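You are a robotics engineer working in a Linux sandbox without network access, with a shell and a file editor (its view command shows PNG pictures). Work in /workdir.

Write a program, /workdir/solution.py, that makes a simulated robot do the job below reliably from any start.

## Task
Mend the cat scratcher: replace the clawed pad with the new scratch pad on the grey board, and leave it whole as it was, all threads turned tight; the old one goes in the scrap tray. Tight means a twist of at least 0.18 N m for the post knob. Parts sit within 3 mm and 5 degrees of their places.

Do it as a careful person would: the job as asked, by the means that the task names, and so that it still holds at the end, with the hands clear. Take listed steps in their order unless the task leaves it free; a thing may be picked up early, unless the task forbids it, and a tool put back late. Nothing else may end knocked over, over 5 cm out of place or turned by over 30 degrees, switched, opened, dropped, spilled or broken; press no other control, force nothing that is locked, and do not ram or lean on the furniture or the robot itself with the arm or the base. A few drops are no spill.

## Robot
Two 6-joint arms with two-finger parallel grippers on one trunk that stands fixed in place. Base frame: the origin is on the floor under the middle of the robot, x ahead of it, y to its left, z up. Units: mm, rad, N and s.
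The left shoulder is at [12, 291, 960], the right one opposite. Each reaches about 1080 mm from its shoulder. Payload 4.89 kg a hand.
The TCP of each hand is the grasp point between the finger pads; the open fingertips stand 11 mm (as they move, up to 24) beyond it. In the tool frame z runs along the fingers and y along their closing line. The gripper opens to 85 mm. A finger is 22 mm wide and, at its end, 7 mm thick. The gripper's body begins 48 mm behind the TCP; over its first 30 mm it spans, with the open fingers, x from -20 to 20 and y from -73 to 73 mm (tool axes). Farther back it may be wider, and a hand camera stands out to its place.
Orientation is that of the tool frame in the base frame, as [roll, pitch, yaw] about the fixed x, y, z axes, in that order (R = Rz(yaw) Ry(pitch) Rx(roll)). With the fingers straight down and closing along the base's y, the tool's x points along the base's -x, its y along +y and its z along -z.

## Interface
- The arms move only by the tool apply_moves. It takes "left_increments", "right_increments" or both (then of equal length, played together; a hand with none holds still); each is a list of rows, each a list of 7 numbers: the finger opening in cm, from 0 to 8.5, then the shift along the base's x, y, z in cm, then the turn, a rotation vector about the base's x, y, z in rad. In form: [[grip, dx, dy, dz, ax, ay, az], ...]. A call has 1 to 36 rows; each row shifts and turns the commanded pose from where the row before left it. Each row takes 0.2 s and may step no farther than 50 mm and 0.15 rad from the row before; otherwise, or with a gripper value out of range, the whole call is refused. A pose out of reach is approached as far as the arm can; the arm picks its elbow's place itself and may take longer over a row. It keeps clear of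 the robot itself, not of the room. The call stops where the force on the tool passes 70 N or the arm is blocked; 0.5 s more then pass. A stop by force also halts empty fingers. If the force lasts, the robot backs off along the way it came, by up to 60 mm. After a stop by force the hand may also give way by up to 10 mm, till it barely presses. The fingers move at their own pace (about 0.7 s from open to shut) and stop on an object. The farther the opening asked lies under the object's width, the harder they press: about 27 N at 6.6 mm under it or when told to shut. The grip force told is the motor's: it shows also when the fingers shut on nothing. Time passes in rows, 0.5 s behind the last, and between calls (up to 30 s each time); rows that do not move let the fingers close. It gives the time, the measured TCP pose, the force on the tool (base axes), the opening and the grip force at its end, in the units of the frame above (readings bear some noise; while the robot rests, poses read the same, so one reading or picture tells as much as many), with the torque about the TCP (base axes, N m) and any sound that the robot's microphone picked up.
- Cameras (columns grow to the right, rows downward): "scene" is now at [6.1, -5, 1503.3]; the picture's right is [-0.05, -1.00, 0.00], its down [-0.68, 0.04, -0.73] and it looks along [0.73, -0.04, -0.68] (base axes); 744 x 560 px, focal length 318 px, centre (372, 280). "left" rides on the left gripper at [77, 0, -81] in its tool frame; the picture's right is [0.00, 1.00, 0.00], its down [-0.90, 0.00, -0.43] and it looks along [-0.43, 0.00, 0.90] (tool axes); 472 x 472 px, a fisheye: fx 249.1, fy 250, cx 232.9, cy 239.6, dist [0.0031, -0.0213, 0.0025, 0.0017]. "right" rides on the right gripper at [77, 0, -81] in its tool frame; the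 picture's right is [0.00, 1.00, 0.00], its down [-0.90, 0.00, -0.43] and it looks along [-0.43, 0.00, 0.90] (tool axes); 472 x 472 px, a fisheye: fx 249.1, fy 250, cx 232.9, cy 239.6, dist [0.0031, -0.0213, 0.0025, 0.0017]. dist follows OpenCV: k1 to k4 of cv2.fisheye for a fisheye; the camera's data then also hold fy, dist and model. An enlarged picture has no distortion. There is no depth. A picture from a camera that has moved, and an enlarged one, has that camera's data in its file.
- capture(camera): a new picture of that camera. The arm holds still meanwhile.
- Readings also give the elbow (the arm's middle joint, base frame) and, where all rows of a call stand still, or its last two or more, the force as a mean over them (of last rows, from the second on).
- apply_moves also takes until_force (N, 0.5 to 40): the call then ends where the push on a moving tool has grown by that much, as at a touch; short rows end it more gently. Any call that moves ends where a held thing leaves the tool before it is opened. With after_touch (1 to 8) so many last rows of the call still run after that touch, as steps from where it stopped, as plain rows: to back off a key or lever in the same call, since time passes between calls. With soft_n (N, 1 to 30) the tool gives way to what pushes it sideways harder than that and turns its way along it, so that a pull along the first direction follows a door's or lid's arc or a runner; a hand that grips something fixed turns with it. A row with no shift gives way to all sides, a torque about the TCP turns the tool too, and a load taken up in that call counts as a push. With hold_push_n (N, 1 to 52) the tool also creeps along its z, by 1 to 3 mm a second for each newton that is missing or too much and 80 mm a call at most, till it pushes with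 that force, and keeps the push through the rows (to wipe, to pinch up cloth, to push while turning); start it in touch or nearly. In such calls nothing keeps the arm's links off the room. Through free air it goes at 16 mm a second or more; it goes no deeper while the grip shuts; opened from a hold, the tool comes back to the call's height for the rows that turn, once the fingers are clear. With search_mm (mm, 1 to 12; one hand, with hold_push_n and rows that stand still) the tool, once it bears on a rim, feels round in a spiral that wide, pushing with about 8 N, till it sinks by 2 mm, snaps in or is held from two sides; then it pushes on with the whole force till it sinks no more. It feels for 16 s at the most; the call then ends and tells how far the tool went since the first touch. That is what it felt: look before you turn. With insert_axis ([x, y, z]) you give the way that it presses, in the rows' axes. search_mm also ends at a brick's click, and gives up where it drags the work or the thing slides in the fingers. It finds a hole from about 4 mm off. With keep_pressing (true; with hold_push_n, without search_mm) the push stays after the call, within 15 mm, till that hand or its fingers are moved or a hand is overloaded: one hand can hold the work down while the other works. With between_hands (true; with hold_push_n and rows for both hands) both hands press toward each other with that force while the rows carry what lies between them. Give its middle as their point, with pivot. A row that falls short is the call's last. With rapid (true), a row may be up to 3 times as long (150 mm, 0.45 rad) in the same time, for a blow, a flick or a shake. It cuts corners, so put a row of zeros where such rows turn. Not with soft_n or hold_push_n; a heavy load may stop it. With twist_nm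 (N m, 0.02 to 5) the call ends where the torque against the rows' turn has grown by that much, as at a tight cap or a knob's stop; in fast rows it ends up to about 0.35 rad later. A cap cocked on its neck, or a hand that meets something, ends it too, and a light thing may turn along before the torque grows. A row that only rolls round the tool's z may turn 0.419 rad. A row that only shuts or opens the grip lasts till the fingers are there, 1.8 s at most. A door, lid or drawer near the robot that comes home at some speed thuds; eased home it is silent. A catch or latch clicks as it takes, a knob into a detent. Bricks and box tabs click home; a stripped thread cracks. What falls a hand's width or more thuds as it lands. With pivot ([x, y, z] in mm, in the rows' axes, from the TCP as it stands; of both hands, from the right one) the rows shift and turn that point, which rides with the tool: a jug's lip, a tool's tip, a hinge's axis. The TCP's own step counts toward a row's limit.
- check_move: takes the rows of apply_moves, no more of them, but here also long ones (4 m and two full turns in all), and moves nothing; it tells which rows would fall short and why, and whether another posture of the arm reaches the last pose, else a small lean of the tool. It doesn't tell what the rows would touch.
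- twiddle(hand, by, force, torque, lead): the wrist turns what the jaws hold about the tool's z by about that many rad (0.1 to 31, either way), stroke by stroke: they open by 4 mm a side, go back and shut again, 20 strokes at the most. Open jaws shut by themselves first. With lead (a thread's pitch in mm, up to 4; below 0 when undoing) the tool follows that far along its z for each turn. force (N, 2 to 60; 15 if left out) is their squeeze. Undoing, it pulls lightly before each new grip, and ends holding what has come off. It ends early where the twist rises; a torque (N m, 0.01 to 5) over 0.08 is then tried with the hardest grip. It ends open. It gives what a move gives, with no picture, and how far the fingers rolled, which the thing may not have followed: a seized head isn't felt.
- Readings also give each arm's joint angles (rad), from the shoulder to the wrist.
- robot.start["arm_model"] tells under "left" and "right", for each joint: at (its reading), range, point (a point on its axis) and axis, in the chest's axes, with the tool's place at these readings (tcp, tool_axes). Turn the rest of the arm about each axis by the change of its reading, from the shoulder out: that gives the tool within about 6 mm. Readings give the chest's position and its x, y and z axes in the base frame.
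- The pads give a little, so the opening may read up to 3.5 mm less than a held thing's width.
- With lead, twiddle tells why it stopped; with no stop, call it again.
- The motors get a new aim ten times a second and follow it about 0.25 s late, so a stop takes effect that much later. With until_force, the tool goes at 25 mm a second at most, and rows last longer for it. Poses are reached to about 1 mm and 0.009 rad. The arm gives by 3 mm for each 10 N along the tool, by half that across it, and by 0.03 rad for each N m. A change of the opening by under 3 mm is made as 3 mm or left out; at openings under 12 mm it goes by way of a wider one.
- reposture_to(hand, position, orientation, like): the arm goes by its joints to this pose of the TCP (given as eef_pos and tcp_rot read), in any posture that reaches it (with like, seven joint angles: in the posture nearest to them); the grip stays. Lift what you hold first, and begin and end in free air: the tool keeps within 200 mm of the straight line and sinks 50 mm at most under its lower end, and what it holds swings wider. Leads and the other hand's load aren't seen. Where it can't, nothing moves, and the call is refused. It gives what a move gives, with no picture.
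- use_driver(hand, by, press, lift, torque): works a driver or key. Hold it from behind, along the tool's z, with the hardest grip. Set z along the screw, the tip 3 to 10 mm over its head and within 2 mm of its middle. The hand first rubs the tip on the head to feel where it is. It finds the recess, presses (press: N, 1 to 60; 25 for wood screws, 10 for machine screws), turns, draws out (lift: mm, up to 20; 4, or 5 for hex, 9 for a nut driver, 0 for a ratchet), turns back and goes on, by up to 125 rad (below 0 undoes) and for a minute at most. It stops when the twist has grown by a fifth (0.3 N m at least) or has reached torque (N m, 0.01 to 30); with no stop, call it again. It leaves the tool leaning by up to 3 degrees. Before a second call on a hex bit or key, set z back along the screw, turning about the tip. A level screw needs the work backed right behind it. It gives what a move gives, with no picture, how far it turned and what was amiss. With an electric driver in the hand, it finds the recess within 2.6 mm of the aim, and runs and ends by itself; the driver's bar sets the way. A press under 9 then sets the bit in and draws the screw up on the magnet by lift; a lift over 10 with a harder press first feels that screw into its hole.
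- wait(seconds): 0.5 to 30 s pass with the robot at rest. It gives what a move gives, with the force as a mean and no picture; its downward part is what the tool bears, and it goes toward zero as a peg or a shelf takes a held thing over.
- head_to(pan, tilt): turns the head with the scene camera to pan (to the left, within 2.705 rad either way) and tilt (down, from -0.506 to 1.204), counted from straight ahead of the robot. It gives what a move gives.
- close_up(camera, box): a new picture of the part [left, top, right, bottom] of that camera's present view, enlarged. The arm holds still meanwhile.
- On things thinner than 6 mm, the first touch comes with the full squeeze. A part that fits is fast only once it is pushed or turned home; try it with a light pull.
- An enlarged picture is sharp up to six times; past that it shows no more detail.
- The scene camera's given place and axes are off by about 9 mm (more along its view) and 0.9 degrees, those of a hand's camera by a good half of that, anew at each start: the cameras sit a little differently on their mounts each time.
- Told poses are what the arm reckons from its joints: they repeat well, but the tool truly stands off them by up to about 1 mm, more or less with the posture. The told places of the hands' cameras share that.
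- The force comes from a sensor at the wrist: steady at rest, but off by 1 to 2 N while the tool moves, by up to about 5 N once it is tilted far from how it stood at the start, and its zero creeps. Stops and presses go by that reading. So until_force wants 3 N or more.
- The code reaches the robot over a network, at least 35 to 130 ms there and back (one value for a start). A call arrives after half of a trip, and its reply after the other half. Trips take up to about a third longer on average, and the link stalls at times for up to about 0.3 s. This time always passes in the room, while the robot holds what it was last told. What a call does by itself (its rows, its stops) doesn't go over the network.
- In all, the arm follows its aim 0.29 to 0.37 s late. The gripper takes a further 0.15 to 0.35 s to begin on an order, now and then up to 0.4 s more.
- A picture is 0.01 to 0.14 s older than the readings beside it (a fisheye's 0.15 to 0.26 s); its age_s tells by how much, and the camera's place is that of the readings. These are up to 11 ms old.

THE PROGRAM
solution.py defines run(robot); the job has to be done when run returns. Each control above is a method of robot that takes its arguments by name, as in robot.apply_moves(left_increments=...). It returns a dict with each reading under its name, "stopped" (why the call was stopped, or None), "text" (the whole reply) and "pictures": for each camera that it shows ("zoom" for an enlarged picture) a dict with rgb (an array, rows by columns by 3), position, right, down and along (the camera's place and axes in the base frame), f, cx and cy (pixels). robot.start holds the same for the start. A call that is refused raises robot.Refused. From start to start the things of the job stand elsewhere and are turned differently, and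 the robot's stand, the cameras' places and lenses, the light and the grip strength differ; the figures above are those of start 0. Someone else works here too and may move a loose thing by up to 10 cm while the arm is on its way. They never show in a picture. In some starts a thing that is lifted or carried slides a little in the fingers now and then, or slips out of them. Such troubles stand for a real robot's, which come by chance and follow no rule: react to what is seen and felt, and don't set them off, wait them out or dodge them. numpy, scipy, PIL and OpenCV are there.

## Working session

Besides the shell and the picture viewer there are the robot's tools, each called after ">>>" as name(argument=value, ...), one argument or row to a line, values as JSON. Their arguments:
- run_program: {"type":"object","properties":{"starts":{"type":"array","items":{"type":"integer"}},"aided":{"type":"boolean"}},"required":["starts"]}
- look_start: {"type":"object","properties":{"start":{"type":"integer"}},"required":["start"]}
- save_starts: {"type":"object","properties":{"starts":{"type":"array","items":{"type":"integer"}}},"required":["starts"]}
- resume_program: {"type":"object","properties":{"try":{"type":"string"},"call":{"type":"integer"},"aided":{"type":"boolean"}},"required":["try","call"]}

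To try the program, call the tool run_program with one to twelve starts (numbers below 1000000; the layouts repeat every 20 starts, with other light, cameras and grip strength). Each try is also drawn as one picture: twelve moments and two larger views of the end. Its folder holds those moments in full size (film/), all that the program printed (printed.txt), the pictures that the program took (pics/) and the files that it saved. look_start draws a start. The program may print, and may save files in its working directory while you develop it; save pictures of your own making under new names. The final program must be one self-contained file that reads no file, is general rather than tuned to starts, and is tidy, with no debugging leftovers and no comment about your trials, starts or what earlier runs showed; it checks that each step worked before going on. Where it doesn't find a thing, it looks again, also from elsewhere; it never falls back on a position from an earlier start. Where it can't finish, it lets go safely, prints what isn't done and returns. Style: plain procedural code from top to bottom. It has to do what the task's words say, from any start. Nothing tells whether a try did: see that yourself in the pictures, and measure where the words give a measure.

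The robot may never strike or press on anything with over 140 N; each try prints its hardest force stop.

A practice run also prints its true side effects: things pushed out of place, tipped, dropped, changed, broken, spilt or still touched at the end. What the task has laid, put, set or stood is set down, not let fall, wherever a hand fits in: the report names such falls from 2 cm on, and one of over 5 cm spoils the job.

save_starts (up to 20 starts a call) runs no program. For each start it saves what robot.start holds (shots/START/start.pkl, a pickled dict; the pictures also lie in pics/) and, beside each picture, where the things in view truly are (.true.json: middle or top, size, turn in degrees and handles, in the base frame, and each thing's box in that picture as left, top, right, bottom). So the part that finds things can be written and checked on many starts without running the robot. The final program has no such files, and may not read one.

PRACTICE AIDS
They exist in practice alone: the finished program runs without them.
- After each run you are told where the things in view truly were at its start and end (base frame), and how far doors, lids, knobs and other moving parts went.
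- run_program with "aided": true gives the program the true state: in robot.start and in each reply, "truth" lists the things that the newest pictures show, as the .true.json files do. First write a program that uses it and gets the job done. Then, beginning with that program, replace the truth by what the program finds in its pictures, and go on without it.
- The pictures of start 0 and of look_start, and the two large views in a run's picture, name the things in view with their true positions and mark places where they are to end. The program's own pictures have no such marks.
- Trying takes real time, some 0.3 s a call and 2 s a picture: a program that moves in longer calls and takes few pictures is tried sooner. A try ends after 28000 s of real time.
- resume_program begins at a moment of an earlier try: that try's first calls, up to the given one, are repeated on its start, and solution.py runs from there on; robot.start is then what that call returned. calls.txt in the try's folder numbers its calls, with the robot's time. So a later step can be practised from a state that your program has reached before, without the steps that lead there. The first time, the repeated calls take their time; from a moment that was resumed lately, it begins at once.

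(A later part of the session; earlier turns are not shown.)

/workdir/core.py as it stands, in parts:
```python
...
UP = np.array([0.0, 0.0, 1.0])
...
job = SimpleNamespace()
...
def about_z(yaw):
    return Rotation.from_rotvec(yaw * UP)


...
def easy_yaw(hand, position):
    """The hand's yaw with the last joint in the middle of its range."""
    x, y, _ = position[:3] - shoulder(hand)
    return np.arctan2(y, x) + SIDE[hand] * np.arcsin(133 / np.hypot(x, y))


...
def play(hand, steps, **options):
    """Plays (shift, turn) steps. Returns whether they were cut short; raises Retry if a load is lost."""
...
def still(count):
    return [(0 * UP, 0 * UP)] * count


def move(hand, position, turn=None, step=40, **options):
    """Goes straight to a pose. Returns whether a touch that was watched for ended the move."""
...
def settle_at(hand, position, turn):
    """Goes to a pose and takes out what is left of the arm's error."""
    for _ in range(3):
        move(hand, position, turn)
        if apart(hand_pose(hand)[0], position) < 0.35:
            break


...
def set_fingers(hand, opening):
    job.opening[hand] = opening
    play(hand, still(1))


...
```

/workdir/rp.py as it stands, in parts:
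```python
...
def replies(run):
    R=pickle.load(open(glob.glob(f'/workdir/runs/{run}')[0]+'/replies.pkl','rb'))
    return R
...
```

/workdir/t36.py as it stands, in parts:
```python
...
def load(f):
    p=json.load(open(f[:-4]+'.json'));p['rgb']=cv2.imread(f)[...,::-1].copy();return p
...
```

>>> run_program(
  starts=[307,311,303],
  aided=true,
)

```text
start 307: the program ran to its end; ended at 616 s after 347 calls; force stops 0; side effects: none; picture: runs/025_start307/film.png
truly, at the start (base frame, mm): scratcher base middle [806.0, -33.0, 844.0], turned -113.0 degrees; scratch pad middle [806.0, -33.0, 785.0], turned -173.0 degrees; scratch pad middle [806.0, -33.0, 815.0], turned -83.0 degrees; scratch pad middle [806.0, -33.0, 845.0], turned -173.0 degrees; scratch pad middle [865.0, -353.0, 761.0], turned -132.0 degrees; scratch pad middle [806.0, -33.0, 905.0], turned 177.0 degrees; post collar middle [806.0, -33.0, 927.0], turned -113.0 degrees; post knob middle [806.0, -33.0, 949.0], turned -113.0 degrees; clawed pad middle [806.0, -33.0, 875.0], turned -93.0 degrees; scrap top [797.0, 218.0, 744.0], turned -80.0 degrees
truly, at the end (base frame, mm): scratcher base middle [806.0, -33.0, 844.0], turned -112.0 degrees; scratch pad middle [806.0, -33.0, 785.0], turned -172.0 degrees; scratch pad middle [806.0, -33.0, 815.0], turned -82.0 degrees; scratch pad middle [806.0, -33.0, 845.0], turned -172.0 degrees; scratch pad middle [806.0, -33.0, 875.0], turned 88.0 degrees; scratch pad middle [807.0, -34.0, 905.0], turned 177.0 degrees; post collar middle [758.0, -229.0, 747.0], turned -130.0 degrees; post knob middle [863.0, -193.0, 755.0], turned 141.0 degrees; clawed pad middle [797.0, 218.0, 759.0], turned -170.0 degrees; scrap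 top [797.0, 218.0, 744.0], turned -80.0 degrees
truly, parts that move: gift box right front ear turns from 90 (shut) to 0 (open) degrees: 0 at the start, 0 to 0 on the way, 0 at the end; gift box front wall turns from 90 (shut) to 0 (open) degrees: -0 at the start, -0 to -0 on the way, -0 at the end
Trying again: the new pad has swung in the fingers.
Trying again: the good pad has swung in the fingers.
Stopped: forced.
Not done: setting the new pad and the parts over it straight on the post; screwing the knob on tight.
calls 347 sim 616.0 real 1549

start 311: the program ran to its end; ended at 687 s after 398 calls; force stops 0; side effects: none; picture: runs/025_start311/film.png
truly, at the start (base frame, mm): scratcher base middle [831.0, 54.0, 844.0], turned -103.0 degrees; scratch pad middle [831.0, 54.0, 785.0], turned -163.0 degrees; scratch pad middle [831.0, 54.0, 815.0], turned -73.0 degrees; scratch pad middle [831.0, 54.0, 845.0], turned -163.0 degrees; scratch pad middle [797.0, -292.0, 761.0], turned -144.0 degrees; scratch pad middle [831.0, 54.0, 905.0], turned -173.0 degrees; post collar middle [831.0, 54.0, 927.0], turned -103.0 degrees; post knob middle [831.0, 54.0, 949.0], turned -103.0 degrees; clawed pad middle [831.0, 54.0, 875.0], turned -83.0 degrees; scrap top [834.0, 339.0, 744.0], turned -60.0 degrees
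truly, at the end (base frame, mm): scratcher base middle [831.0, 54.0, 844.0], turned -103.0 degrees; scratch pad middle [831.0, 54.0, 785.0], turned -163.0 degrees; scratch pad middle [831.0, 54.0, 815.0], turned -73.0 degrees; scratch pad middle [831.0, 54.0, 845.0], turned -163.0 degrees; scratch pad middle [830.0, 54.0, 875.0], turned -83.0 degrees; scratch pad middle [831.0, 53.0, 905.0], turned -173.0 degrees; post collar middle [706.0, 476.0, 747.0], turned -69.0 degrees; post knob middle [676.0, -10.0, 755.0], turned 172.0 degrees; clawed pad middle [835.0, 336.0, 759.0], turned -151.0 degrees; scrap top [835.0, 339.0, 744.0], turned -60.0 degrees
truly, parts that move: gift box right front ear turns from 90 (shut) to 0 (open) degrees: 0 at the start, 0 to 0 on the way, 0 at the end
Trying again: the new pad has swung in the fingers.
Trying again: the good pad has swung in the fingers.
Stopped: forced.
Not done: setting the new pad and the parts over it straight on the post; screwing the knob on tight.
calls 398 sim 687.2 real 1810

start 303: the program ran to its end; ended at 666 s after 394 calls; force stops 0; side effects: none; picture: runs/025_start303/film.png
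truly, at the start (base frame, mm): scratcher base middle [791.0, -93.0, 844.0], turned -99.0 degrees; scratch pad middle [791.0, -93.0, 785.0], turned -159.0 degrees; scratch pad middle [791.0, -93.0, 815.0], turned -69.0 degrees; scratch pad middle [791.0, -93.0, 845.0], turned -159.0 degrees; scratch pad middle [788.0, -384.0, 761.0], turned -35.0 degrees; scratch pad middle [791.0, -93.0, 905.0], turned -169.0 degrees; post collar middle [791.0, -93.0, 927.0], turned -99.0 degrees; post knob middle [791.0, -93.0, 949.0], turned -99.0 degrees; clawed pad middle [791.0, -93.0, 875.0], turned -79.0 degrees; scrap top [840.0, 189.0, 744.0], turned -80.0 degrees; grey board middle [864.0, -392.0, 743.0], turned -88.0 degrees
truly, at the end (base frame, mm): scratcher base middle [792.0, -93.0, 844.0], turned -98.0 degrees; scratch pad middle [790.0, -93.0, 785.0], turned -158.0 degrees; scratch pad middle [790.0, -93.0, 815.0], turned -68.0 degrees; scratch pad middle [790.0, -93.0, 845.0], turned -158.0 degrees; scratch pad middle [791.0, -94.0, 875.0], turned 103.0 degrees; scratch pad middle [792.0, -94.0, 905.0], turned -169.0 degrees; post collar middle [723.0, -548.0, 747.0], turned -134.0 degrees; post knob middle [728.0, -249.0, 755.0], turned 77.0 degrees; clawed pad middle [842.0, 187.0, 759.0], turned -169.0 degrees; scrap top [840.0, 189.0, 744.0], turned -80.0 degrees
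truly, parts that move: gift box right front ear turns from 90 (shut) to 0 (open) degrees: 0 at the start, 0 to 0 on the way, 0 at the end
Trying again: the new pad has swung in the fingers.
Trying again: the good pad has swung in the fingers.
Stopped: forced.
Not done: setting the new pad and the parts over it straight on the post; screwing the knob on tight.
calls 394 sim 666.4 real 1859
```

```bash
cd /workdir && grep -h -A2 "FORCED swing" runs/025_start307/log.txt | grep parking | cut -c1-100; cp core.py solution.py && cp core.py core_026.py && python -c "import solution" && awk 'length>120' solution.py | wc -l && grep -n "#" solution.py | grep -v "# ------" | cut -c1-150; sed -n '/^def mend/,$p' solution.py
```

```text
[222  402.8]       =parking_spot [864.3, -353.0, 745.1] [48.4, 0.0, 0.0]
[280  501.6]       =parking_spot [710.3, -281.5, 741.7] [120.2, 0.0, 0.0]
0
15:# The robot.
22:GENTLE, HARD = 5.5, 14.0  # How far under a thing's width the fingers are told to shut.
23:GIVE = 0.55  # How far the arm gives along the tool for each newton.
25:# The scratcher. job.post is the knob's seat, on the post's axis.
260:    if thing.colour == "tan":  # Pale wood is not to count, whatever the camera's colour cast.
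299:    # The floor can look like the table, and so does the table's front face.
508:    # The pictures leave the height open, so the shut fingers feel for the knob's top.
533:    if thing.roughness > 1:  # A rough outline tells the thing's distance badly.
673:            continue  # The stud would meet the gripper's body.
785:    # The fingers hide the knob's sides, so its outline does not tell its pitch, and its height badly.
1002:        pads[top].on_post = True  # The collar holds it there.
1153:        # If the fingers or the base slip round first, the twist stays level; that must still be well over 0.18.
1226:            # Lifting the pad above may have jostled this one, so the earlier sight of it counts for more.
def mend():
    knob, collar, tray, new = job.knob, job.collar, job.tray, job.new
    with_retries(survey)
    for thing in (tray, new):
        if thing.pose is None:
            locate(thing)
    knob.seat, collar.seat = job.post[2] + THREAD_LENGTH, job.post[2] - collar.height
    handover = choose_spot(new_pad("pad"), SIDE)
    if handover is not None and min(spare_reach(hand, np.r_[job.post[:2], job.clear]) for hand in SIDE) < 30:
        job.kept_free = [handover]

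    with_retries(unscrew_knob)
    collar.pose, collar.on_post = upright([*job.post[:2], collar.seat]), True
    deliver(collar, park)
    good_pads = []
    for level in range(1, 5):
        pad, clawed = with_retries(uncover_pad, collar.seat - level * new.height)
        pad.yaw = pad.pose[3]
        if good_pads:
            # Lifting the pad above may have jostled this one, so the earlier sight of it counts for more.
            follow_scratcher(pad.yaw - good_pads[-1].beneath)
            change = wrap(pad.yaw - good_pads[-1].beneath, np.pi)
            if abs(change) < 0.3:
                pad.yaw = good_pads[-1].beneath + np.clip(change / 2, -0.02, 0.02)
        job.noted_post = job.post
        job.things.append(pad)
        if clawed:
            break
        deliver(pad, park)
        good_pads.append(pad)
    else:
        raise GiveUp("no clawed pad was found")
    deliver(pad, scrap, lambda: tray.pose)
    del job.to_do["scrap"]

    new.seat, new.yaw, new.beneath = pad.seat, pad.yaw, pad.beneath
    if build_up([new] + good_pads[::-1]):
        del job.to_do["build"]
    fit_back(knob)
    with_retries(screw_knob_down)
    del job.to_do["tighten"]


def run(robot):
    prepare(robot)
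    job.to_do = {"scrap": "taking the clawed pad to the scrap tray",
                 "build": "setting the new pad and the parts over it straight on the post",
                 "tighten": "screwing the knob on tight"}
    try:
        mend()
    except (GiveUp, Retry, robot.Refused) as trouble:
        print(f"Stopped: {trouble}.")
    try:
        if job.held:
            unload(job.hand)
    except (Retry, robot.Refused) as trouble:
        print(f"While setting the load down: {trouble}.")
    try:
        if not job.held:
            set_fingers(job.hand, max(job.opening[job.hand], 60))
            go_home(job.hand)
    except (Retry, robot.Refused) as trouble:
        print(f"While drawing the hand back: {trouble}.")
    print(f"Not done: {'; '.join(job.to_do.values())}." if job.to_do else "The scratcher is mended.")
```

>>> run_program(
  starts=[412,413,414,415,416,417,418,419,427,425,431,421],
)

```text
start 412: the program ran to its end; ended at 780 s after 474 calls; force stops 0; side effects: none; picture: runs/026_start412/film.png
truly, at the start (base frame, mm): scratcher base middle [726.0, 1.0, 844.0], turned -51.0 degrees; scratch pad middle [726.0, 1.0, 785.0], turned -111.0 degrees; scratch pad middle [726.0, 1.0, 815.0], turned -21.0 degrees; scratch pad middle [726.0, 1.0, 845.0], turned -111.0 degrees; scratch pad middle [737.0, -324.0, 761.0], turned -128.0 degrees; scratch pad middle [726.0, 1.0, 905.0], turned -121.0 degrees; post collar middle [726.0, 1.0, 927.0], turned -51.0 degrees; post knob middle [726.0, 1.0, 949.0], turned -51.0 degrees; clawed pad middle [726.0, 1.0, 875.0], turned -31.0 degrees; scrap top [724.0, 329.0, 744.0], turned -97.0 degrees
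truly, at the end (base frame, mm): scratcher base middle [726.0, 1.0, 844.0], turned -52.0 degrees; scratch pad middle [726.0, 1.0, 785.0], turned -112.0 degrees; scratch pad middle [726.0, 1.0, 815.0], turned -22.0 degrees; scratch pad middle [726.0, 1.0, 845.0], turned -112.0 degrees; scratch pad middle [727.0, 0.0, 875.0], turned 150.0 degrees; scratch pad middle [725.0, 1.0, 905.0], turned -121.0 degrees; post collar middle [726.0, 0.0, 927.0], turned -74.0 degrees; post knob middle [726.0, 1.0, 949.0], turned 117.0 degrees; clawed pad middle [725.0, 327.0, 759.0], turned -7.0 degrees; scrap top [725.0, 328.0, 744.0], turned -97.0 degrees
truly, parts that move: gift box right front ear turns from 90 (shut) to 0 (open) degrees: 0 at the start, 0 to 0 on the way, 0 at the end
Trying again: the new pad has swung in the fingers.
Trying again: the fingers did not get round the collar.
The scratcher is mended.

start 413: the program ran to its end; ended at 743 s after 422 calls; force stops 0; side effects: none; picture: runs/026_start413/film.png
truly, at the start (base frame, mm): scratcher base middle [774.0, 64.0, 844.0], turned -78.0 degrees; scratch pad middle [774.0, 64.0, 785.0], turned -138.0 degrees; scratch pad middle [774.0, 64.0, 815.0], turned -48.0 degrees; scratch pad middle [774.0, 64.0, 845.0], turned -138.0 degrees; scratch pad middle [810.0, -249.0, 761.0], turned -18.0 degrees; scratch pad middle [774.0, 64.0, 905.0], turned -148.0 degrees; post collar middle [774.0, 64.0, 927.0], turned -78.0 degrees; post knob middle [774.0, 64.0, 949.0], turned -78.0 degrees; clawed pad middle [774.0, 64.0, 875.0], turned -58.0 degrees; scrap top [763.0, 310.0, 744.0], turned -69.0 degrees; grey board middle [784.0, -238.0, 743.0], turned -86.0 degrees
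truly, at the end (base frame, mm): scratcher base middle [776.0, 64.0, 844.0], turned -79.0 degrees; scratch pad middle [776.0, 64.0, 785.0], turned -139.0 degrees; scratch pad middle [776.0, 64.0, 815.0], turned -49.0 degrees; scratch pad middle [776.0, 64.0, 845.0], turned -139.0 degrees; scratch pad middle [775.0, 64.0, 875.0], turned -59.0 degrees; scratch pad middle [776.0, 65.0, 905.0], turned -149.0 degrees; post collar middle [776.0, 64.0, 927.0], turned -81.0 degrees; post knob middle [776.0, 64.0, 949.0], turned 90.0 degrees; clawed pad middle [761.0, 308.0, 759.0], turned 20.0 degrees; scrap top [763.0, 310.0, 744.0], turned -69.0 degrees
The scratcher is mended.

start 414: the program ran to its end; ended at 722 s after 428 calls; force stops 0; side effects: none; picture: runs/026_start414/film.png
truly, at the start (base frame, mm): scratcher base middle [820.0, -21.0, 844.0], turned -102.0 degrees; scratch pad middle [820.0, -21.0, 785.0], turned -162.0 degrees; scratch pad middle [820.0, -21.0, 815.0], turned -72.0 degrees; scratch pad middle [820.0, -21.0, 845.0], turned -162.0 degrees; scratch pad middle [813.0, -301.0, 761.0], turned -111.0 degrees; scratch pad middle [820.0, -21.0, 905.0], turned -172.0 degrees; post collar middle [820.0, -21.0, 927.0], turned -102.0 degrees; post knob middle [820.0, -21.0, 949.0], turned -102.0 degrees; clawed pad middle [820.0, -21.0, 875.0], turned -82.0 degrees; scrap top [791.0, 334.0, 744.0], turned -90.0 degrees; scrap tray middle [791.0, 334.0, 757.0], turned -90.0 degrees
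truly, at the end (base frame, mm): scratcher base middle [820.0, -21.0, 844.0], turned -102.0 degrees; scratch pad middle [820.0, -22.0, 785.0], turned -162.0 degrees; scratch pad middle [820.0, -22.0, 815.0], turned -72.0 degrees; scratch pad middle [820.0, -22.0, 845.0], turned -162.0 degrees; scratch pad middle [820.0, -22.0, 875.0], turned 98.0 degrees; scratch pad middle [820.0, -21.0, 905.0], turned -172.0 degrees; post collar middle [820.0, -22.0, 927.0], turned -102.0 degrees; post knob middle [820.0, -21.0, 949.0], turned 112.0 degrees; clawed pad middle [790.0, 333.0, 759.0], turned 179.0 degrees; scrap top [791.0, 334.0, 744.0], turned -90.0 degrees
truly, parts that move: gift box left front ear turns from 90 (shut) to 0 (open) degrees: -0 at the start, -0 to -0 on the way, -0 at the end; gift box front wall turns from 90 (shut) to 0 (open) degrees: -0 at the start, -0 to -0 on the way, -0 at the end
The scratcher is mended.

start 415: the program ran to its end; ended at 718 s after 419 calls; force stops 0; side effects: none; picture: runs/026_start415/film.png
truly, at the start (base frame, mm): scratcher base middle [705.0, 11.0, 844.0], turned -111.0 degrees; scratch pad middle [705.0, 11.0, 785.0], turned -171.0 degrees; scratch pad middle [705.0, 11.0, 815.0], turned -81.0 degrees; scratch pad middle [705.0, 11.0, 845.0], turned -171.0 degrees; scratch pad middle [697.0, -304.0, 761.0], turned -69.0 degrees; scratch pad middle [705.0, 11.0, 905.0], turned 179.0 degrees; post collar middle [705.0, 11.0, 927.0], turned -111.0 degrees; post knob middle [705.0, 11.0, 949.0], turned -111.0 degrees; clawed pad middle [705.0, 11.0, 875.0], turned -91.0 degrees; scrap top [735.0, 330.0, 744.0], turned -73.0 degrees
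truly, at the end (base frame, mm): scratcher base middle [705.0, 12.0, 844.0], turned -111.0 degrees; scratch pad middle [705.0, 12.0, 785.0], turned -171.0 degrees; scratch pad middle [705.0, 12.0, 815.0], turned -81.0 degrees; scratch pad middle [705.0, 12.0, 845.0], turned -171.0 degrees; scratch pad middle [705.0, 11.0, 875.0], turned 90.0 degrees; scratch pad middle [705.0, 12.0, 905.0], turned 179.0 degrees; post collar middle [705.0, 13.0, 927.0], turned -107.0 degrees; post knob middle [705.0, 12.0, 949.0], turned 99.0 degrees; clawed pad middle [735.0, 330.0, 759.0], turned 18.0 degrees; scrap top [735.0, 330.0, 744.0], turned -73.0 degrees
truly, parts that move: gift box left front ear turns from 90 (shut) to 0 (open) degrees: -0 at the start, -0 to -0 on the way, -0 at the end
The scratcher is mended.

start 416: the program ran to its end; ended at 684 s after 405 calls; force stops 0; side effects: none; picture: runs/026_start416/film.png
truly, at the start (base frame, mm): scratcher base middle [765.0, 17.0, 844.0], turned -114.0 degrees; scratch pad middle [765.0, 17.0, 785.0], turned -174.0 degrees; scratch pad middle [765.0, 17.0, 815.0], turned -84.0 degrees; scratch pad middle [765.0, 17.0, 845.0], turned -174.0 degrees; scratch pad middle [780.0, -274.0, 761.0], turned -9.0 degrees; scratch pad middle [765.0, 17.0, 905.0], turned 176.0 degrees; post collar middle [765.0, 17.0, 927.0], turned -114.0 degrees; post knob middle [765.0, 17.0, 949.0], turned -114.0 degrees; clawed pad middle [765.0, 17.0, 875.0], turned -94.0 degrees; scrap top [787.0, 329.0, 744.0], turned -114.0 degrees
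truly, at the end (base frame, mm): scratcher base middle [765.0, 17.0, 844.0], turned -114.0 degrees; scratch pad middle [764.0, 18.0, 785.0], turned -174.0 degrees; scratch pad middle [764.0, 18.0, 815.0], turned -84.0 degrees; scratch pad middle [764.0, 18.0, 845.0], turned -174.0 degrees; scratch pad middle [765.0, 18.0, 875.0], turned 85.0 degrees; scratch pad middle [765.0, 18.0, 905.0], turned 176.0 degrees; post collar middle [764.0, 18.0, 927.0], turned -115.0 degrees; post knob middle [765.0, 17.0, 949.0], turned 116.0 degrees; clawed pad middle [788.0, 335.0, 759.0], turned -25.0 degrees; scrap top [787.0, 329.0, 744.0], turned -114.0 degrees
truly, parts that move: gift box left front ear turns from 90 (shut) to 0 (open) degrees: -0 at the start, -0 to -0 on the way, -0 at the end
The scratcher is mended.

start 417: the program ran to its end; ended at 699 s after 420 calls; force stops 0; side effects: none; picture: runs/026_start417/film.png
truly, at the start (base frame, mm): scratcher base middle [774.0, -3.0, 844.0], turned -72.0 degrees; scratch pad middle [774.0, -3.0, 785.0], turned -132.0 degrees; scratch pad middle [774.0, -3.0, 815.0], turned -42.0 degrees; scratch pad middle [774.0, -3.0, 845.0], turned -132.0 degrees; scratch pad middle [673.0, -278.0, 761.0], turned 172.0 degrees; scratch pad middle [774.0, -3.0, 905.0], turned -142.0 degrees; post collar middle [774.0, -3.0, 927.0], turned -72.0 degrees; post knob middle [774.0, -3.0, 949.0], turned -72.0 degrees; clawed pad middle [774.0, -3.0, 875.0], turned -52.0 degrees; scrap top [739.0, 321.0, 744.0], turned -94.0 degrees
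truly, at the end (base frame, mm): scratcher base middle [774.0, -4.0, 844.0], turned -72.0 degrees; scratch pad middle [773.0, -4.0, 785.0], turned -132.0 degrees; scratch pad middle [773.0, -4.0, 815.0], turned -42.0 degrees; scratch pad middle [773.0, -4.0, 845.0], turned -132.0 degrees; scratch pad middle [773.0, -4.0, 875.0], turned 129.0 degrees; scratch pad middle [773.0, -3.0, 905.0], turned -141.0 degrees; post collar middle [773.0, -3.0, 927.0], turned -72.0 degrees; post knob middle [774.0, -4.0, 949.0], turned 129.0 degrees; clawed pad middle [739.0, 321.0, 759.0], turned 176.0 degrees; scrap top [740.0, 321.0, 744.0], turned -94.0 degrees
The scratcher is mended.

start 418: the program ran to its end; ended at 741 s after 430 calls; force stops 0; side effects: none; picture: runs/026_start418/film.png
truly, at the start (base frame, mm): scratcher base middle [766.0, 74.0, 844.0], turned -66.0 degrees; scratch pad middle [766.0, 74.0, 785.0], turned -126.0 degrees; scratch pad middle [766.0, 74.0, 815.0], turned -36.0 degrees; scratch pad middle [766.0, 74.0, 845.0], turned -126.0 degrees; scratch pad middle [756.0, -239.0, 761.0], turned 103.0 degrees; scratch pad middle [766.0, 74.0, 905.0], turned -136.0 degrees; post collar middle [766.0, 74.0, 927.0], turned -66.0 degrees; post knob middle [766.0, 74.0, 949.0], turned -66.0 degrees; clawed pad middle [766.0, 74.0, 875.0], turned -46.0 degrees; scrap top [768.0, 357.0, 744.0], turned -83.0 degrees
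truly, at the end (base frame, mm): scratcher base middle [766.0, 74.0, 844.0], turned -65.0 degrees; scratch pad middle [766.0, 74.0, 785.0], turned -125.0 degrees; scratch pad middle [766.0, 74.0, 815.0], turned -35.0 degrees; scratch pad middle [766.0, 74.0, 845.0], turned -126.0 degrees; scratch pad middle [765.0, 74.0, 875.0], turned -45.0 degrees; scratch pad middle [765.0, 73.0, 905.0], turned -135.0 degrees; post collar middle [765.0, 73.0, 927.0], turned -61.0 degrees; post knob middle [766.0, 74.0, 949.0], turned 148.0 degrees; clawed pad middle [765.0, 357.0, 759.0], turned 5.0 degrees; scrap top [768.0, 357.0, 744.0], turned -83.0 degrees
truly, parts that move: gift box left front ear turns from 90 (shut) to 0 (open) degrees: -0 at the start, -0 to -0 on the way, -0 at the end
The scratcher is mended.

start 419: the program ran to its end; ended at 687 s after 425 calls; force stops 0; side effects: none; picture: runs/026_start419/film.png
truly, at the start (base frame, mm): scratcher base middle [766.0, -19.0, 844.0], turned -46.0 degrees; scratch pad middle [766.0, -19.0, 785.0], turned -106.0 degrees; scratch pad middle [766.0, -19.0, 815.0], turned -16.0 degrees; scratch pad middle [766.0, -19.0, 845.0], turned -106.0 degrees; scratch pad middle [763.0, -283.0, 761.0], turned 151.0 degrees; scratch pad middle [766.0, -19.0, 905.0], turned -116.0 degrees; post collar middle [766.0, -19.0, 927.0], turned -46.0 degrees; post knob middle [766.0, -19.0, 949.0], turned -46.0 degrees; clawed pad middle [766.0, -19.0, 875.0], turned -26.0 degrees; scrap top [807.0, 291.0, 744.0], turned -103.0 degrees
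truly, at the end (base frame, mm): scratcher base middle [766.0, -19.0, 844.0], turned -46.0 degrees; scratch pad middle [766.0, -19.0, 785.0], turned -106.0 degrees; scratch pad middle [766.0, -19.0, 815.0], turned -16.0 degrees; scratch pad middle [766.0, -19.0, 845.0], turned -106.0 degrees; scratch pad middle [767.0, -19.0, 875.0], turned 154.0 degrees; scratch pad middle [767.0, -20.0, 905.0], turned -116.0 degrees; post collar middle [766.0, -20.0, 927.0], turned -48.0 degrees; post knob middle [766.0, -19.0, 949.0], turned 167.0 degrees; clawed pad middle [806.0, 291.0, 759.0], turned -13.0 degrees; scrap top [807.0, 291.0, 744.0], turned -103.0 degrees
Trying again: the fingers did not get round the good pad.
The scratcher is mended.

start 427: the program ran to its end; ended at 743 s after 440 calls; force stops 0; side effects: none; picture: runs/026_start427/film.png
truly, at the start (base frame, mm): scratcher base middle [806.0, -33.0, 844.0], turned -113.0 degrees; scratch pad middle [806.0, -33.0, 785.0], turned -173.0 degrees; scratch pad middle [806.0, -33.0, 815.0], turned -83.0 degrees; scratch pad middle [806.0, -33.0, 845.0], turned -173.0 degrees; scratch pad middle [865.0, -353.0, 761.0], turned -132.0 degrees; scratch pad middle [806.0, -33.0, 905.0], turned 177.0 degrees; post collar middle [806.0, -33.0, 927.0], turned -113.0 degrees; post knob middle [806.0, -33.0, 949.0], turned -113.0 degrees; clawed pad middle [806.0, -33.0, 875.0], turned -93.0 degrees; scrap top [797.0, 218.0, 744.0], turned -80.0 degrees
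truly, at the end (base frame, mm): scratcher base middle [807.0, -33.0, 844.0], turned -113.0 degrees; scratch pad middle [806.0, -33.0, 785.0], turned -173.0 degrees; scratch pad middle [806.0, -33.0, 815.0], turned -83.0 degrees; scratch pad middle [806.0, -33.0, 845.0], turned -173.0 degrees; scratch pad middle [807.0, -34.0, 875.0], turned 87.0 degrees; scratch pad middle [806.0, -34.0, 905.0], turned 177.0 degrees; post collar middle [806.0, -34.0, 927.0], turned -123.0 degrees; post knob middle [807.0, -33.0, 949.0], turned 58.0 degrees; clawed pad middle [797.0, 216.0, 759.0], turned -170.0 degrees; scrap top [797.0, 217.0, 744.0], turned -80.0 degrees
truly, parts that move: gift box right front ear turns from 90 (shut) to 0 (open) degrees: 0 at the start, 0 to 0 on the way, 0 at the end; gift box front wall turns from 90 (shut) to 0 (open) degrees: -0 at the start, -0 to -0 on the way, -0 at the end
Trying again: the fingers did not get round the collar.
The scratcher is mended.

start 425: the program ran to its end; ended at 707 s after 434 calls; force stops 0; side effects: none; picture: runs/026_start425/film.png
truly, at the start (base frame, mm): scratcher base middle [839.0, -136.0, 844.0], turned -87.0 degrees; scratch pad middle [839.0, -136.0, 785.0], turned -147.0 degrees; scratch pad middle [839.0, -136.0, 815.0], turned -57.0 degrees; scratch pad middle [839.0, -136.0, 845.0], turned -147.0 degrees; scratch pad middle [731.0, -379.0, 761.0], turned -135.0 degrees; scratch pad middle [839.0, -136.0, 905.0], turned -157.0 degrees; post collar middle [839.0, -136.0, 927.0], turned -87.0 degrees; post knob middle [839.0, -136.0, 949.0], turned -87.0 degrees; clawed pad middle [839.0, -136.0, 875.0], turned -67.0 degrees; scrap top [825.0, 287.0, 744.0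], turned -125.0 degrees; grey board middle [799.0, -381.0, 743.0], turned -80.0 degrees
truly, at the end (base frame, mm): scratcher base middle [838.0, -136.0, 844.0], turned -87.0 degrees; scratch pad middle [838.0, -136.0, 785.0], turned -147.0 degrees; scratch pad middle [838.0, -136.0, 815.0], turned -57.0 degrees; scratch pad middle [838.0, -136.0, 845.0], turned -147.0 degrees; scratch pad middle [838.0, -136.0, 875.0], turned 114.0 degrees; scratch pad middle [838.0, -135.0, 905.0], turned -156.0 degrees; post collar middle [838.0, -136.0, 927.0], turned -88.0 degrees; post knob middle [838.0, -136.0, 949.0], turned 88.0 degrees; clawed pad middle [824.0, 286.0, 759.0], turned -36.0 degrees; scrap top [825.0, 287.0, 744.0], turned -125.0 degrees
truly, parts that move: gift box left front ear turns from 90 (shut) to 0 (open) degrees: -0 at the start, -0 to -0 on the way, -0 at the end; gift box front wall turns from 90 (shut) to 0 (open) degrees: -0 at the start, -0 to -0 on the way, -0 at the end
The scratcher is mended.

start 431: the program ran to its end; ended at 791 s after 477 calls; force stops 0; side effects: none; picture: runs/026_start431/film.png
truly, at the start (base frame, mm): scratcher base middle [831.0, 54.0, 844.0], turned -103.0 degrees; scratch pad middle [831.0, 54.0, 785.0], turned -163.0 degrees; scratch pad middle [831.0, 54.0, 815.0], turned -73.0 degrees; scratch pad middle [831.0, 54.0, 845.0], turned -163.0 degrees; scratch pad middle [797.0, -292.0, 761.0], turned -144.0 degrees; scratch pad middle [831.0, 54.0, 905.0], turned -173.0 degrees; post collar middle [831.0, 54.0, 927.0], turned -103.0 degrees; post knob middle [831.0, 54.0, 949.0], turned -103.0 degrees; clawed pad middle [831.0, 54.0, 875.0], turned -83.0 degrees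; scrap top [834.0, 339.0, 744.0], turned -60.0 degrees; scrap tray middle [834.0, 339.0, 757.0], turned -60.0 degrees
truly, at the end (base frame, mm): scratcher base middle [833.0, 54.0, 844.0], turned -104.0 degrees; scratch pad middle [833.0, 55.0, 785.0], turned -165.0 degrees; scratch pad middle [833.0, 55.0, 815.0], turned -75.0 degrees; scratch pad middle [833.0, 55.0, 845.0], turned -165.0 degrees; scratch pad middle [833.0, 55.0, 875.0], turned -83.0 degrees; scratch pad middle [832.0, 55.0, 905.0], turned -175.0 degrees; post collar middle [832.0, 54.0, 927.0], turned -104.0 degrees; post knob middle [833.0, 54.0, 949.0], turned 106.0 degrees; clawed pad middle [836.0, 335.0, 759.0], turned -150.0 degrees; scrap top [834.0, 339.0, 744.0], turned -60.0 degrees
truly, parts that move: gift box right front ear turns from 90 (shut) to 0 (open) degrees: 0 at the start, 0 to 0 on the way, 0 at the end
Trying again: the new pad left the fingers.
Trying again: the fingers did not get round the new pad.
The scratcher is mended.

start 421: the program ran to its end; ended at 765 s after 460 calls; force stops 0; side effects: none; picture: runs/026_start421/film.png
truly, at the start (base frame, mm): scratcher base middle [831.0, 51.0, 844.0], turned -78.0 degrees; scratch pad middle [831.0, 51.0, 785.0], turned -138.0 degrees; scratch pad middle [831.0, 51.0, 815.0], turned -48.0 degrees; scratch pad middle [831.0, 51.0, 845.0], turned -138.0 degrees; scratch pad middle [832.0, -317.0, 761.0], turned -66.0 degrees; scratch pad middle [831.0, 51.0, 905.0], turned -148.0 degrees; post collar middle [831.0, 51.0, 927.0], turned -78.0 degrees; post knob middle [831.0, 51.0, 949.0], turned -78.0 degrees; clawed pad middle [831.0, 51.0, 875.0], turned -58.0 degrees;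 scrap top [822.0, 335.0, 744.0], turned -55.0 degrees; scrap tray middle [822.0, 335.0, 757.0], turned -55.0 degrees
truly, at the end (base frame, mm): scratcher base middle [831.0, 51.0, 844.0], turned -78.0 degrees; scratch pad middle [832.0, 51.0, 785.0], turned -138.0 degrees; scratch pad middle [832.0, 51.0, 815.0], turned -48.0 degrees; scratch pad middle [832.0, 51.0, 845.0], turned -138.0 degrees; scratch pad middle [831.0, 51.0, 875.0], turned 122.0 degrees; scratch pad middle [830.0, 51.0, 905.0], turned -148.0 degrees; post collar middle [830.0, 52.0, 927.0], turned -77.0 degrees; post knob middle [831.0, 51.0, 949.0], turned 131.0 degrees; clawed pad middle [821.0, 335.0, 759.0], turned -145.0 degrees; scrap top [822.0, 335.0, 744.0], turned -55.0 degrees
truly, parts that move: gift box right front ear turns from 90 (shut) to 0 (open) degrees: 0 at the start, 0 to 0 on the way, 0 at the end
Trying again: the fingers did not get round the post knob.
The scratcher is mended.
```

```bash
cd /workdir && tail -1 runs/021_start216/calls.txt && cat core.py > solution.py && cat >> solution.py <<'E'

def run(robot):
    job.robot, job.reading, job.held, job.hand, job.clear = robot, robot.start, None, "left", 1000
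    job.opening = {"left": 58, "right": 85}
    def knob():
        return [t for t in job.reading["truth"] if "knob" in t["name"]][0]
    def rel():
        b = [t for t in job.reading["truth"] if "base" in t["name"]][0]
        return (knob()["yaw"] - b["yaw"]) % 360
    p = np.array([765.3, 17.3, 960.0]); t = about_z(easy_yaw("left", p))
    move("left", p + 60 * UP, t); settle_at("left", p + 40 * UP, t); move("left", p, t, step=5); settle_at("left", p, t)
    zero = job.reading["left_moment"][2]
    set_fingers("left", 0); play("left", [(-5 * UP, 0 * UP)] + still(1))
    out = []
    for k in range(16):
        play("left", [(0 * UP, 0.012 * UP)] + still(2))
        out.append((round(job.reading["left_moment"][2] - zero, 2), rel()))
    print("undo: (twist, knob yaw on base)", out)
E
python -c "import solution"
```

```text
414 710.2 s apply_moves
```

>>> resume_program(
  try="021_start216",
  call=414,
  aided=true,
)

```text
start 216: the program ran to its end; ended at 749 s after 24 calls; force stops 0; side effects: cs knob is still touched; picture: runs/027_start216/film.png
truly, at the start (base frame, mm): scratcher base middle [765.0, 17.0, 844.0], turned -114.0 degrees; scratch pad middle [765.0, 17.0, 785.0], turned -174.0 degrees; scratch pad middle [765.0, 17.0, 815.0], turned -84.0 degrees; scratch pad middle [765.0, 17.0, 845.0], turned -174.0 degrees; scratch pad middle [780.0, -274.0, 761.0], turned -9.0 degrees; scratch pad middle [765.0, 17.0, 905.0], turned 176.0 degrees; post collar middle [765.0, 17.0, 927.0], turned -114.0 degrees; post knob middle [765.0, 17.0, 949.0], turned -114.0 degrees; clawed pad middle [765.0, 17.0, 875.0], turned -94.0 degrees; scrap top [787.0, 329.0, 744.0], turned -114.0 degrees
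truly, at the end (base frame, mm): scratcher base middle [765.0, 18.0, 844.0], turned -115.0 degrees; scratch pad middle [765.0, 18.0, 785.0], turned -175.0 degrees; scratch pad middle [765.0, 18.0, 815.0], turned -85.0 degrees; scratch pad middle [765.0, 18.0, 845.0], turned -175.0 degrees; scratch pad middle [764.0, 18.0, 875.0], turned 82.0 degrees; scratch pad middle [765.0, 18.0, 905.0], turned 175.0 degrees; post collar middle [765.0, 19.0, 927.0], turned -116.0 degrees; post knob middle [765.0, 18.0, 949.0], turned 96.0 degrees; clawed pad middle [785.0, 328.0, 759.0], turned -25.0 degrees; scrap top [787.0, 329.0, 744.0], turned -114.0 degrees; grey board middle [795.0, -254.0, 743.0], turned -84.0 degrees; scratcher leaflet middle [1076.0, -115.0, 873.0], turned -81.0 degrees; scrap tray middle [787.0, 329.0, 757.0], turned -114.0 degrees
truly, parts that move: gift box left front ear turns from 90 (shut) to 0 (open) degrees: -0 at the start, -0 to -0 on the way, -0 at the end; gift box front wall turns from 90 (shut) to 0 (open) degrees: -0 at the start, -0 to -0 on the way, -0 at the end
undo: (twist, knob yaw on base) [(-0.07, 204.0), (0.05, 205.0), (-0.08, 205.0), (-0.08, 205.0), (-0.11, 205.0), (-0.12, 205.0), (-0.1, 206.0), (-0.15, 206.0), (-0.11, 207.0), (-0.13, 207.0), (-0.07, 208.0), (-0.09, 208.0), (-0.09, 209.0), (-0.11, 210.0), (-0.07, 210.0), (-0.09, 211.0)]
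```

```bash
cd /workdir && sed -i 's/play("left", \[(0 \* UP, 0.012 \* UP)\] + still(2))/play("left", [(0 * UP, -0.012 * UP)] + still(2))/; s/for k in range(16):/for k in range(45):/; s/"undo: (twist/"tighten: (twist/' solution.py && tail -8 solution.py; python - <<'E'
import pickle,numpy as np
for run,h in(('021_start216','left'),('024_start316','left'),('024_start314','right')):
    R=pickle.load(open(f'/workdir/runs/{run}/replies.pkl','rb'));out=[]
    for i,(n,kw,r) in enumerate(R):
        rows=kw.get(h+'_increments')
        if rows and len(rows)==2 and abs(rows[0][6]+0.04)<1e-6:
            T={t['name']:t['yaw'] for t in r['truth']};out.append((r[h+'_moment'][2],round((T['post knob']-T['scratcher base'])%360),round(T['scratcher base'])))
    print(run,out)
E
```

```text
    move("left", p + 60 * UP, t); settle_at("left", p + 40 * UP, t); move("left", p, t, step=5); settle_at("left", p, t)
    zero = job.reading["left_moment"][2]
    set_fingers("left", 0); play("left", [(-5 * UP, 0 * UP)] + still(1))
    out = []
    for k in range(45):
        play("left", [(0 * UP, -0.012 * UP)] + still(2))
        out.append((round(job.reading["left_moment"][2] - zero, 2), rel()))
    print("tighten: (twist, knob yaw on base)", out)
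021_start216 [(0.03, 233, -114), (0.05, 230, -114), (0.04, 228, -114), (0.07, 226, -114), (0.08, 223, -114), (0.1, 221, -114), (0.13, 219, -114), (0.12, 217, -114), (0.18, 215, -115), (0.22, 213, -115), (0.14, 211, -115), (0.16, 209, -115), (0.26, 207, -115), (0.24, 205, -115), (0.28, 204, -115), (0.2, 204, -115), (0.24, 204, -115), (0.22, 204, -115), (0.17, 204, -115)]
024_start316 [(0.02, 250, -114), (0.04, 248, -114), (0.02, 246, -114), (0.08, 245, -114), (0.01, 242, -114), (-0.05, 240, -114), (0.07, 238, -114), (0.02, 236, -114), (0.05, 234, -114), (0.03, 232, -114), (0.12, 229, -114), (0.06, 227, -114), (0.1, 225, -114), (0.1, 222, -114), (0.11, 220, -114), (0.16, 218, -114), (0.17, 216, -114), (0.19, 214, -114), (0.18, 212, -114), (0.18, 210, -114), (0.41, 209, -114), (0.47, 207, -114)]
024_start314 [(-0.01, 226, -103), (0.1, 223, -103), (0.11, 221, -103), (0.07, 219, -103), (0.08, 217, -103), (0.1, 214, -103), (0.12, 212, -103), (0.14, 210, -103), (0.16, 207, -103), (0.15, 205, -103), (0.18, 202, -103), (0.21, 200, -103), (0.25, 198, -103), (0.26, 196, -103), (0.11, 194, -103), (0.29, 191, -103), (0.29, 189, -103)]
```

>>> resume_program(
  try="021_start216",
  call=414,
  aided=true,
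)

```text
start 216: the program ran to its end; ended at 788 s after 53 calls; force stops 0; side effects: cs knob is still touched; picture: runs/028_start216/film.png
truly, at the start (base frame, mm): scratcher base middle [765.0, 17.0, 844.0], turned -114.0 degrees; scratch pad middle [765.0, 17.0, 785.0], turned -174.0 degrees; scratch pad middle [765.0, 17.0, 815.0], turned -84.0 degrees; scratch pad middle [765.0, 17.0, 845.0], turned -174.0 degrees; scratch pad middle [780.0, -274.0, 761.0], turned -9.0 degrees; scratch pad middle [765.0, 17.0, 905.0], turned 176.0 degrees; post collar middle [765.0, 17.0, 927.0], turned -114.0 degrees; post knob middle [765.0, 17.0, 949.0], turned -114.0 degrees; clawed pad middle [765.0, 17.0, 875.0], turned -94.0 degrees; scrap top [787.0, 329.0, 744.0], turned -114.0 degrees
truly, at the end (base frame, mm): scratcher base middle [765.0, 18.0, 844.0], turned -115.0 degrees; scratch pad middle [765.0, 18.0, 785.0], turned -175.0 degrees; scratch pad middle [765.0, 18.0, 815.0], turned -85.0 degrees; scratch pad middle [765.0, 18.0, 845.0], turned -175.0 degrees; scratch pad middle [765.0, 18.0, 875.0], turned 82.0 degrees; scratch pad middle [765.0, 18.0, 905.0], turned 175.0 degrees; post collar middle [765.0, 19.0, 927.0], turned -116.0 degrees; post knob middle [765.0, 18.0, 949.0], turned 74.0 degrees; clawed pad middle [785.0, 328.0, 759.0], turned -25.0 degrees; scrap top [787.0, 329.0, 744.0], turned -114.0 degrees; grey board middle [795.0, -254.0, 743.0], turned -84.0 degrees; scratcher leaflet middle [1076.0, -115.0, 873.0], turned -81.0 degrees; scrap tray middle [787.0, 329.0, 757.0], turned -114.0 degrees
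tighten: (twist, knob yaw on base) [(0.06, 204.0), (0.07, 203.0), (0.08, 202.0), (0.06, 201.0), (0.07, 201.0), (0.09, 200.0), (0.11, 199.0), (0.18, 199.0), (0.17, 198.0), (0.15, 197.0), (0.16, 197.0), (0.24, 196.0), (0.18, 196.0), (0.16, 195.0), (0.23, 195.0), (0.21, 194.0), (0.23, 193.0), (0.22, 193.0), (0.23, 192.0), (0.18, 192.0), (0.25, 191.0), (0.2, 191.0), (0.19, 191.0), (0.18, 191.0), (0.2, 190.0), (0.25, 190.0), (0.25, 189.0), (0.25, 189.0), (0.25, 189.0), (0.24, 189.0), (0.27, 189.0), (0.3, 189.0), (0.32, 189.0), (0.31, 189.0), (0.22, 189.0), (0.18, 189.0), (0.2, 189.0), (0.21, 189.0), (0.26, 189.0), (0.23, 189.0), (0.23, 189.0), (0.2, 189.0), (0.15, 189.0), (0.2, 189.0), (0.19, 189.0)]
```

```bash
cd /workdir && cp solution.py solution_knobtest.py && cp core.py solution.py && wc -l core.py && grep -n "^def \|^[A-Z_]* = " core.py
```

```text
1270 core.py
16:SIDE = {"left": 1, "right": -1}
17:TOOL_TO_HAND = Rotation.from_euler("xyz", [np.pi, 0, np.pi])
18:UP = np.array([0.0, 0.0, 1.0])
19:SHUT_FINGERTIPS = 24.0
20:ROLL_RANGE = 2.8
21:FINGER_ROOM = 20.0
23:GIVE = 0.55  # How far the arm gives along the tool for each newton.
26:BASE_RADIUS = 105.0
27:SEAT_HEIGHT = 194.0
28:STUD_LENGTH = 14.0
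29:THREAD_PITCH = 1.25
30:THREAD_LENGTH = 8.0
31:TIGHT_TWIST = 0.28
46:def solid(profile, half=(0, 0)):
53:KNOB_SHAPE = [(solid([(19, 0), (19, 22), (10, 30.7)]), "red")]
54:CAP_SHAPE = KNOB_SHAPE + [(solid([(26, -14), (26, 0)]), "teal")]
55:COLLAR_SHAPE = [(solid([(26, 0), (26, 14)]), "teal")]
56:PAD_SHAPE = [(solid([(27, 0), (27, 30)], (48, 0)), "tan"), (solid([(12.75, 30)]), "hole")]
57:STUD_SHAPE = [(solid([(4, -1), (4, 13.3), (3.4, 14)]), "steel")]
58:TRAY_SHAPE = [(solid([(10, 0), (10, 35)], (94, 59)), "red")]
61:def new_thing(name, shape, grip_height=0.0, offsets=(0.0,), roughness=1.0):
73:def new_pad(name):
77:def wrap(angle, period=2 * np.pi):
81:def about_z(yaw):
85:def upright(position, yaw=0.0):
89:def turn_of(pose):
93:def placed(points, pose):
97:def apart(a, b):
102:def gap_to(points, thing, pose):
110:def view_of(picture):
119:def corrected(view, error):
127:def project(view, points):
138:def ray_through(view, pixel):
145:def colours_at(view, pixels):
150:def tint(rgb, colour):
156:def plan_view(view, centre, radius, cell):
163:def outline(view, cloud, pose):
180:def edges(view, cloud, colour, pose, reach):
202:def fit(view, shape, guess, leeway, reach, roughness=1.0, hidden=None):
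227:def best_fit(fits):
231:def fit_twice(view, shape, guess, leeway, reach, *rest):
236:def spot_cap(view):
252:def likely_poses(view, thing, centre, radius):
276:def is_clawed(view, pose):
285:def map_bare_table(view):
308:def hand_pose(hand):
313:def shoulder(hand):
317:def spare_reach(hand, position):
323:def within_reach(hand, position):
329:def easy_yaw(hand, position):
335:def yaw_and_lean(hand, position, turn):
342:def is_gripping(hand):
346:def play(hand, steps, **options):
364:def still(count):
368:def move(hand, position, turn=None, step=40, **options):
384:def settle_at(hand, position, turn):
392:def move_to_height(hand, height, step=40, **options):
396:def roll_to(hand, yaw):
402:def set_fingers(hand, opening):
407:def go_home(hand):
416:def fly(hand, position, turn):
429:def look(camera, point=None, radius=None):
449:def sight_cap(hand):
468:def solve_camera(sightings, height, height_error):
490:def survey():
528:def refit(view, thing, guess):
539:def seek(view, thing, centre, radius):
558:def locate(thing):
577:def sight_stud(hand):
587:def find_post(hand):
603:def fit_on_post(view, thing, height, yaws):
610:def study_post(hand, thing):
632:def yaw_beneath(view, pad):
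640:def room_at(points, but):
646:def grip_yaw(hand, thing, pose):
664:def reaches(hand, thing, pose):
668:def choose_hand(thing, poses):
680:def handy_cells(hands):
689:def choose_spot(thing, hands):
708:def parking_spot(hand, thing):
721:def take(hand, thing):
766:def lift_off_post(hand):
775:def pose_in_hand(hand):
804:def hand_pose_for(goal, yaw, in_hand):
810:def let_go(hand):
815:def lower_onto(hand, goal, yaw):
834:def park(hand, spot=None):
850:def unload(hand):
861:def scrap(hand):
884:def feel_onto_post(hand, seated, turn):
912:def put_on_post(hand):
947:def follow_scratcher(turned):
956:def find_again(thing):
970:def deliver(thing, put, goal=None):
993:def fit_back(thing):
997:def lowest_askew(pads):
1012:def build_up(pads):
1031:def straddle_knob(hand, yaw):
1058:def grip_knob(hand, squeeze, press):
1067:def bearing(hand):
1072:def turn_knob(hand, angle, step, **options):
1078:def release_knob(hand):
1082:def comes_off(hand):
1095:def unscrew_knob():
1124:def screw_knob_down():
1141:def twist_tight(hand):
1164:def prepare(robot):
1181:def with_retries(step, *arguments):
1191:def uncover_pad(height):
1207:def mend():
1250:def run(robot):
```

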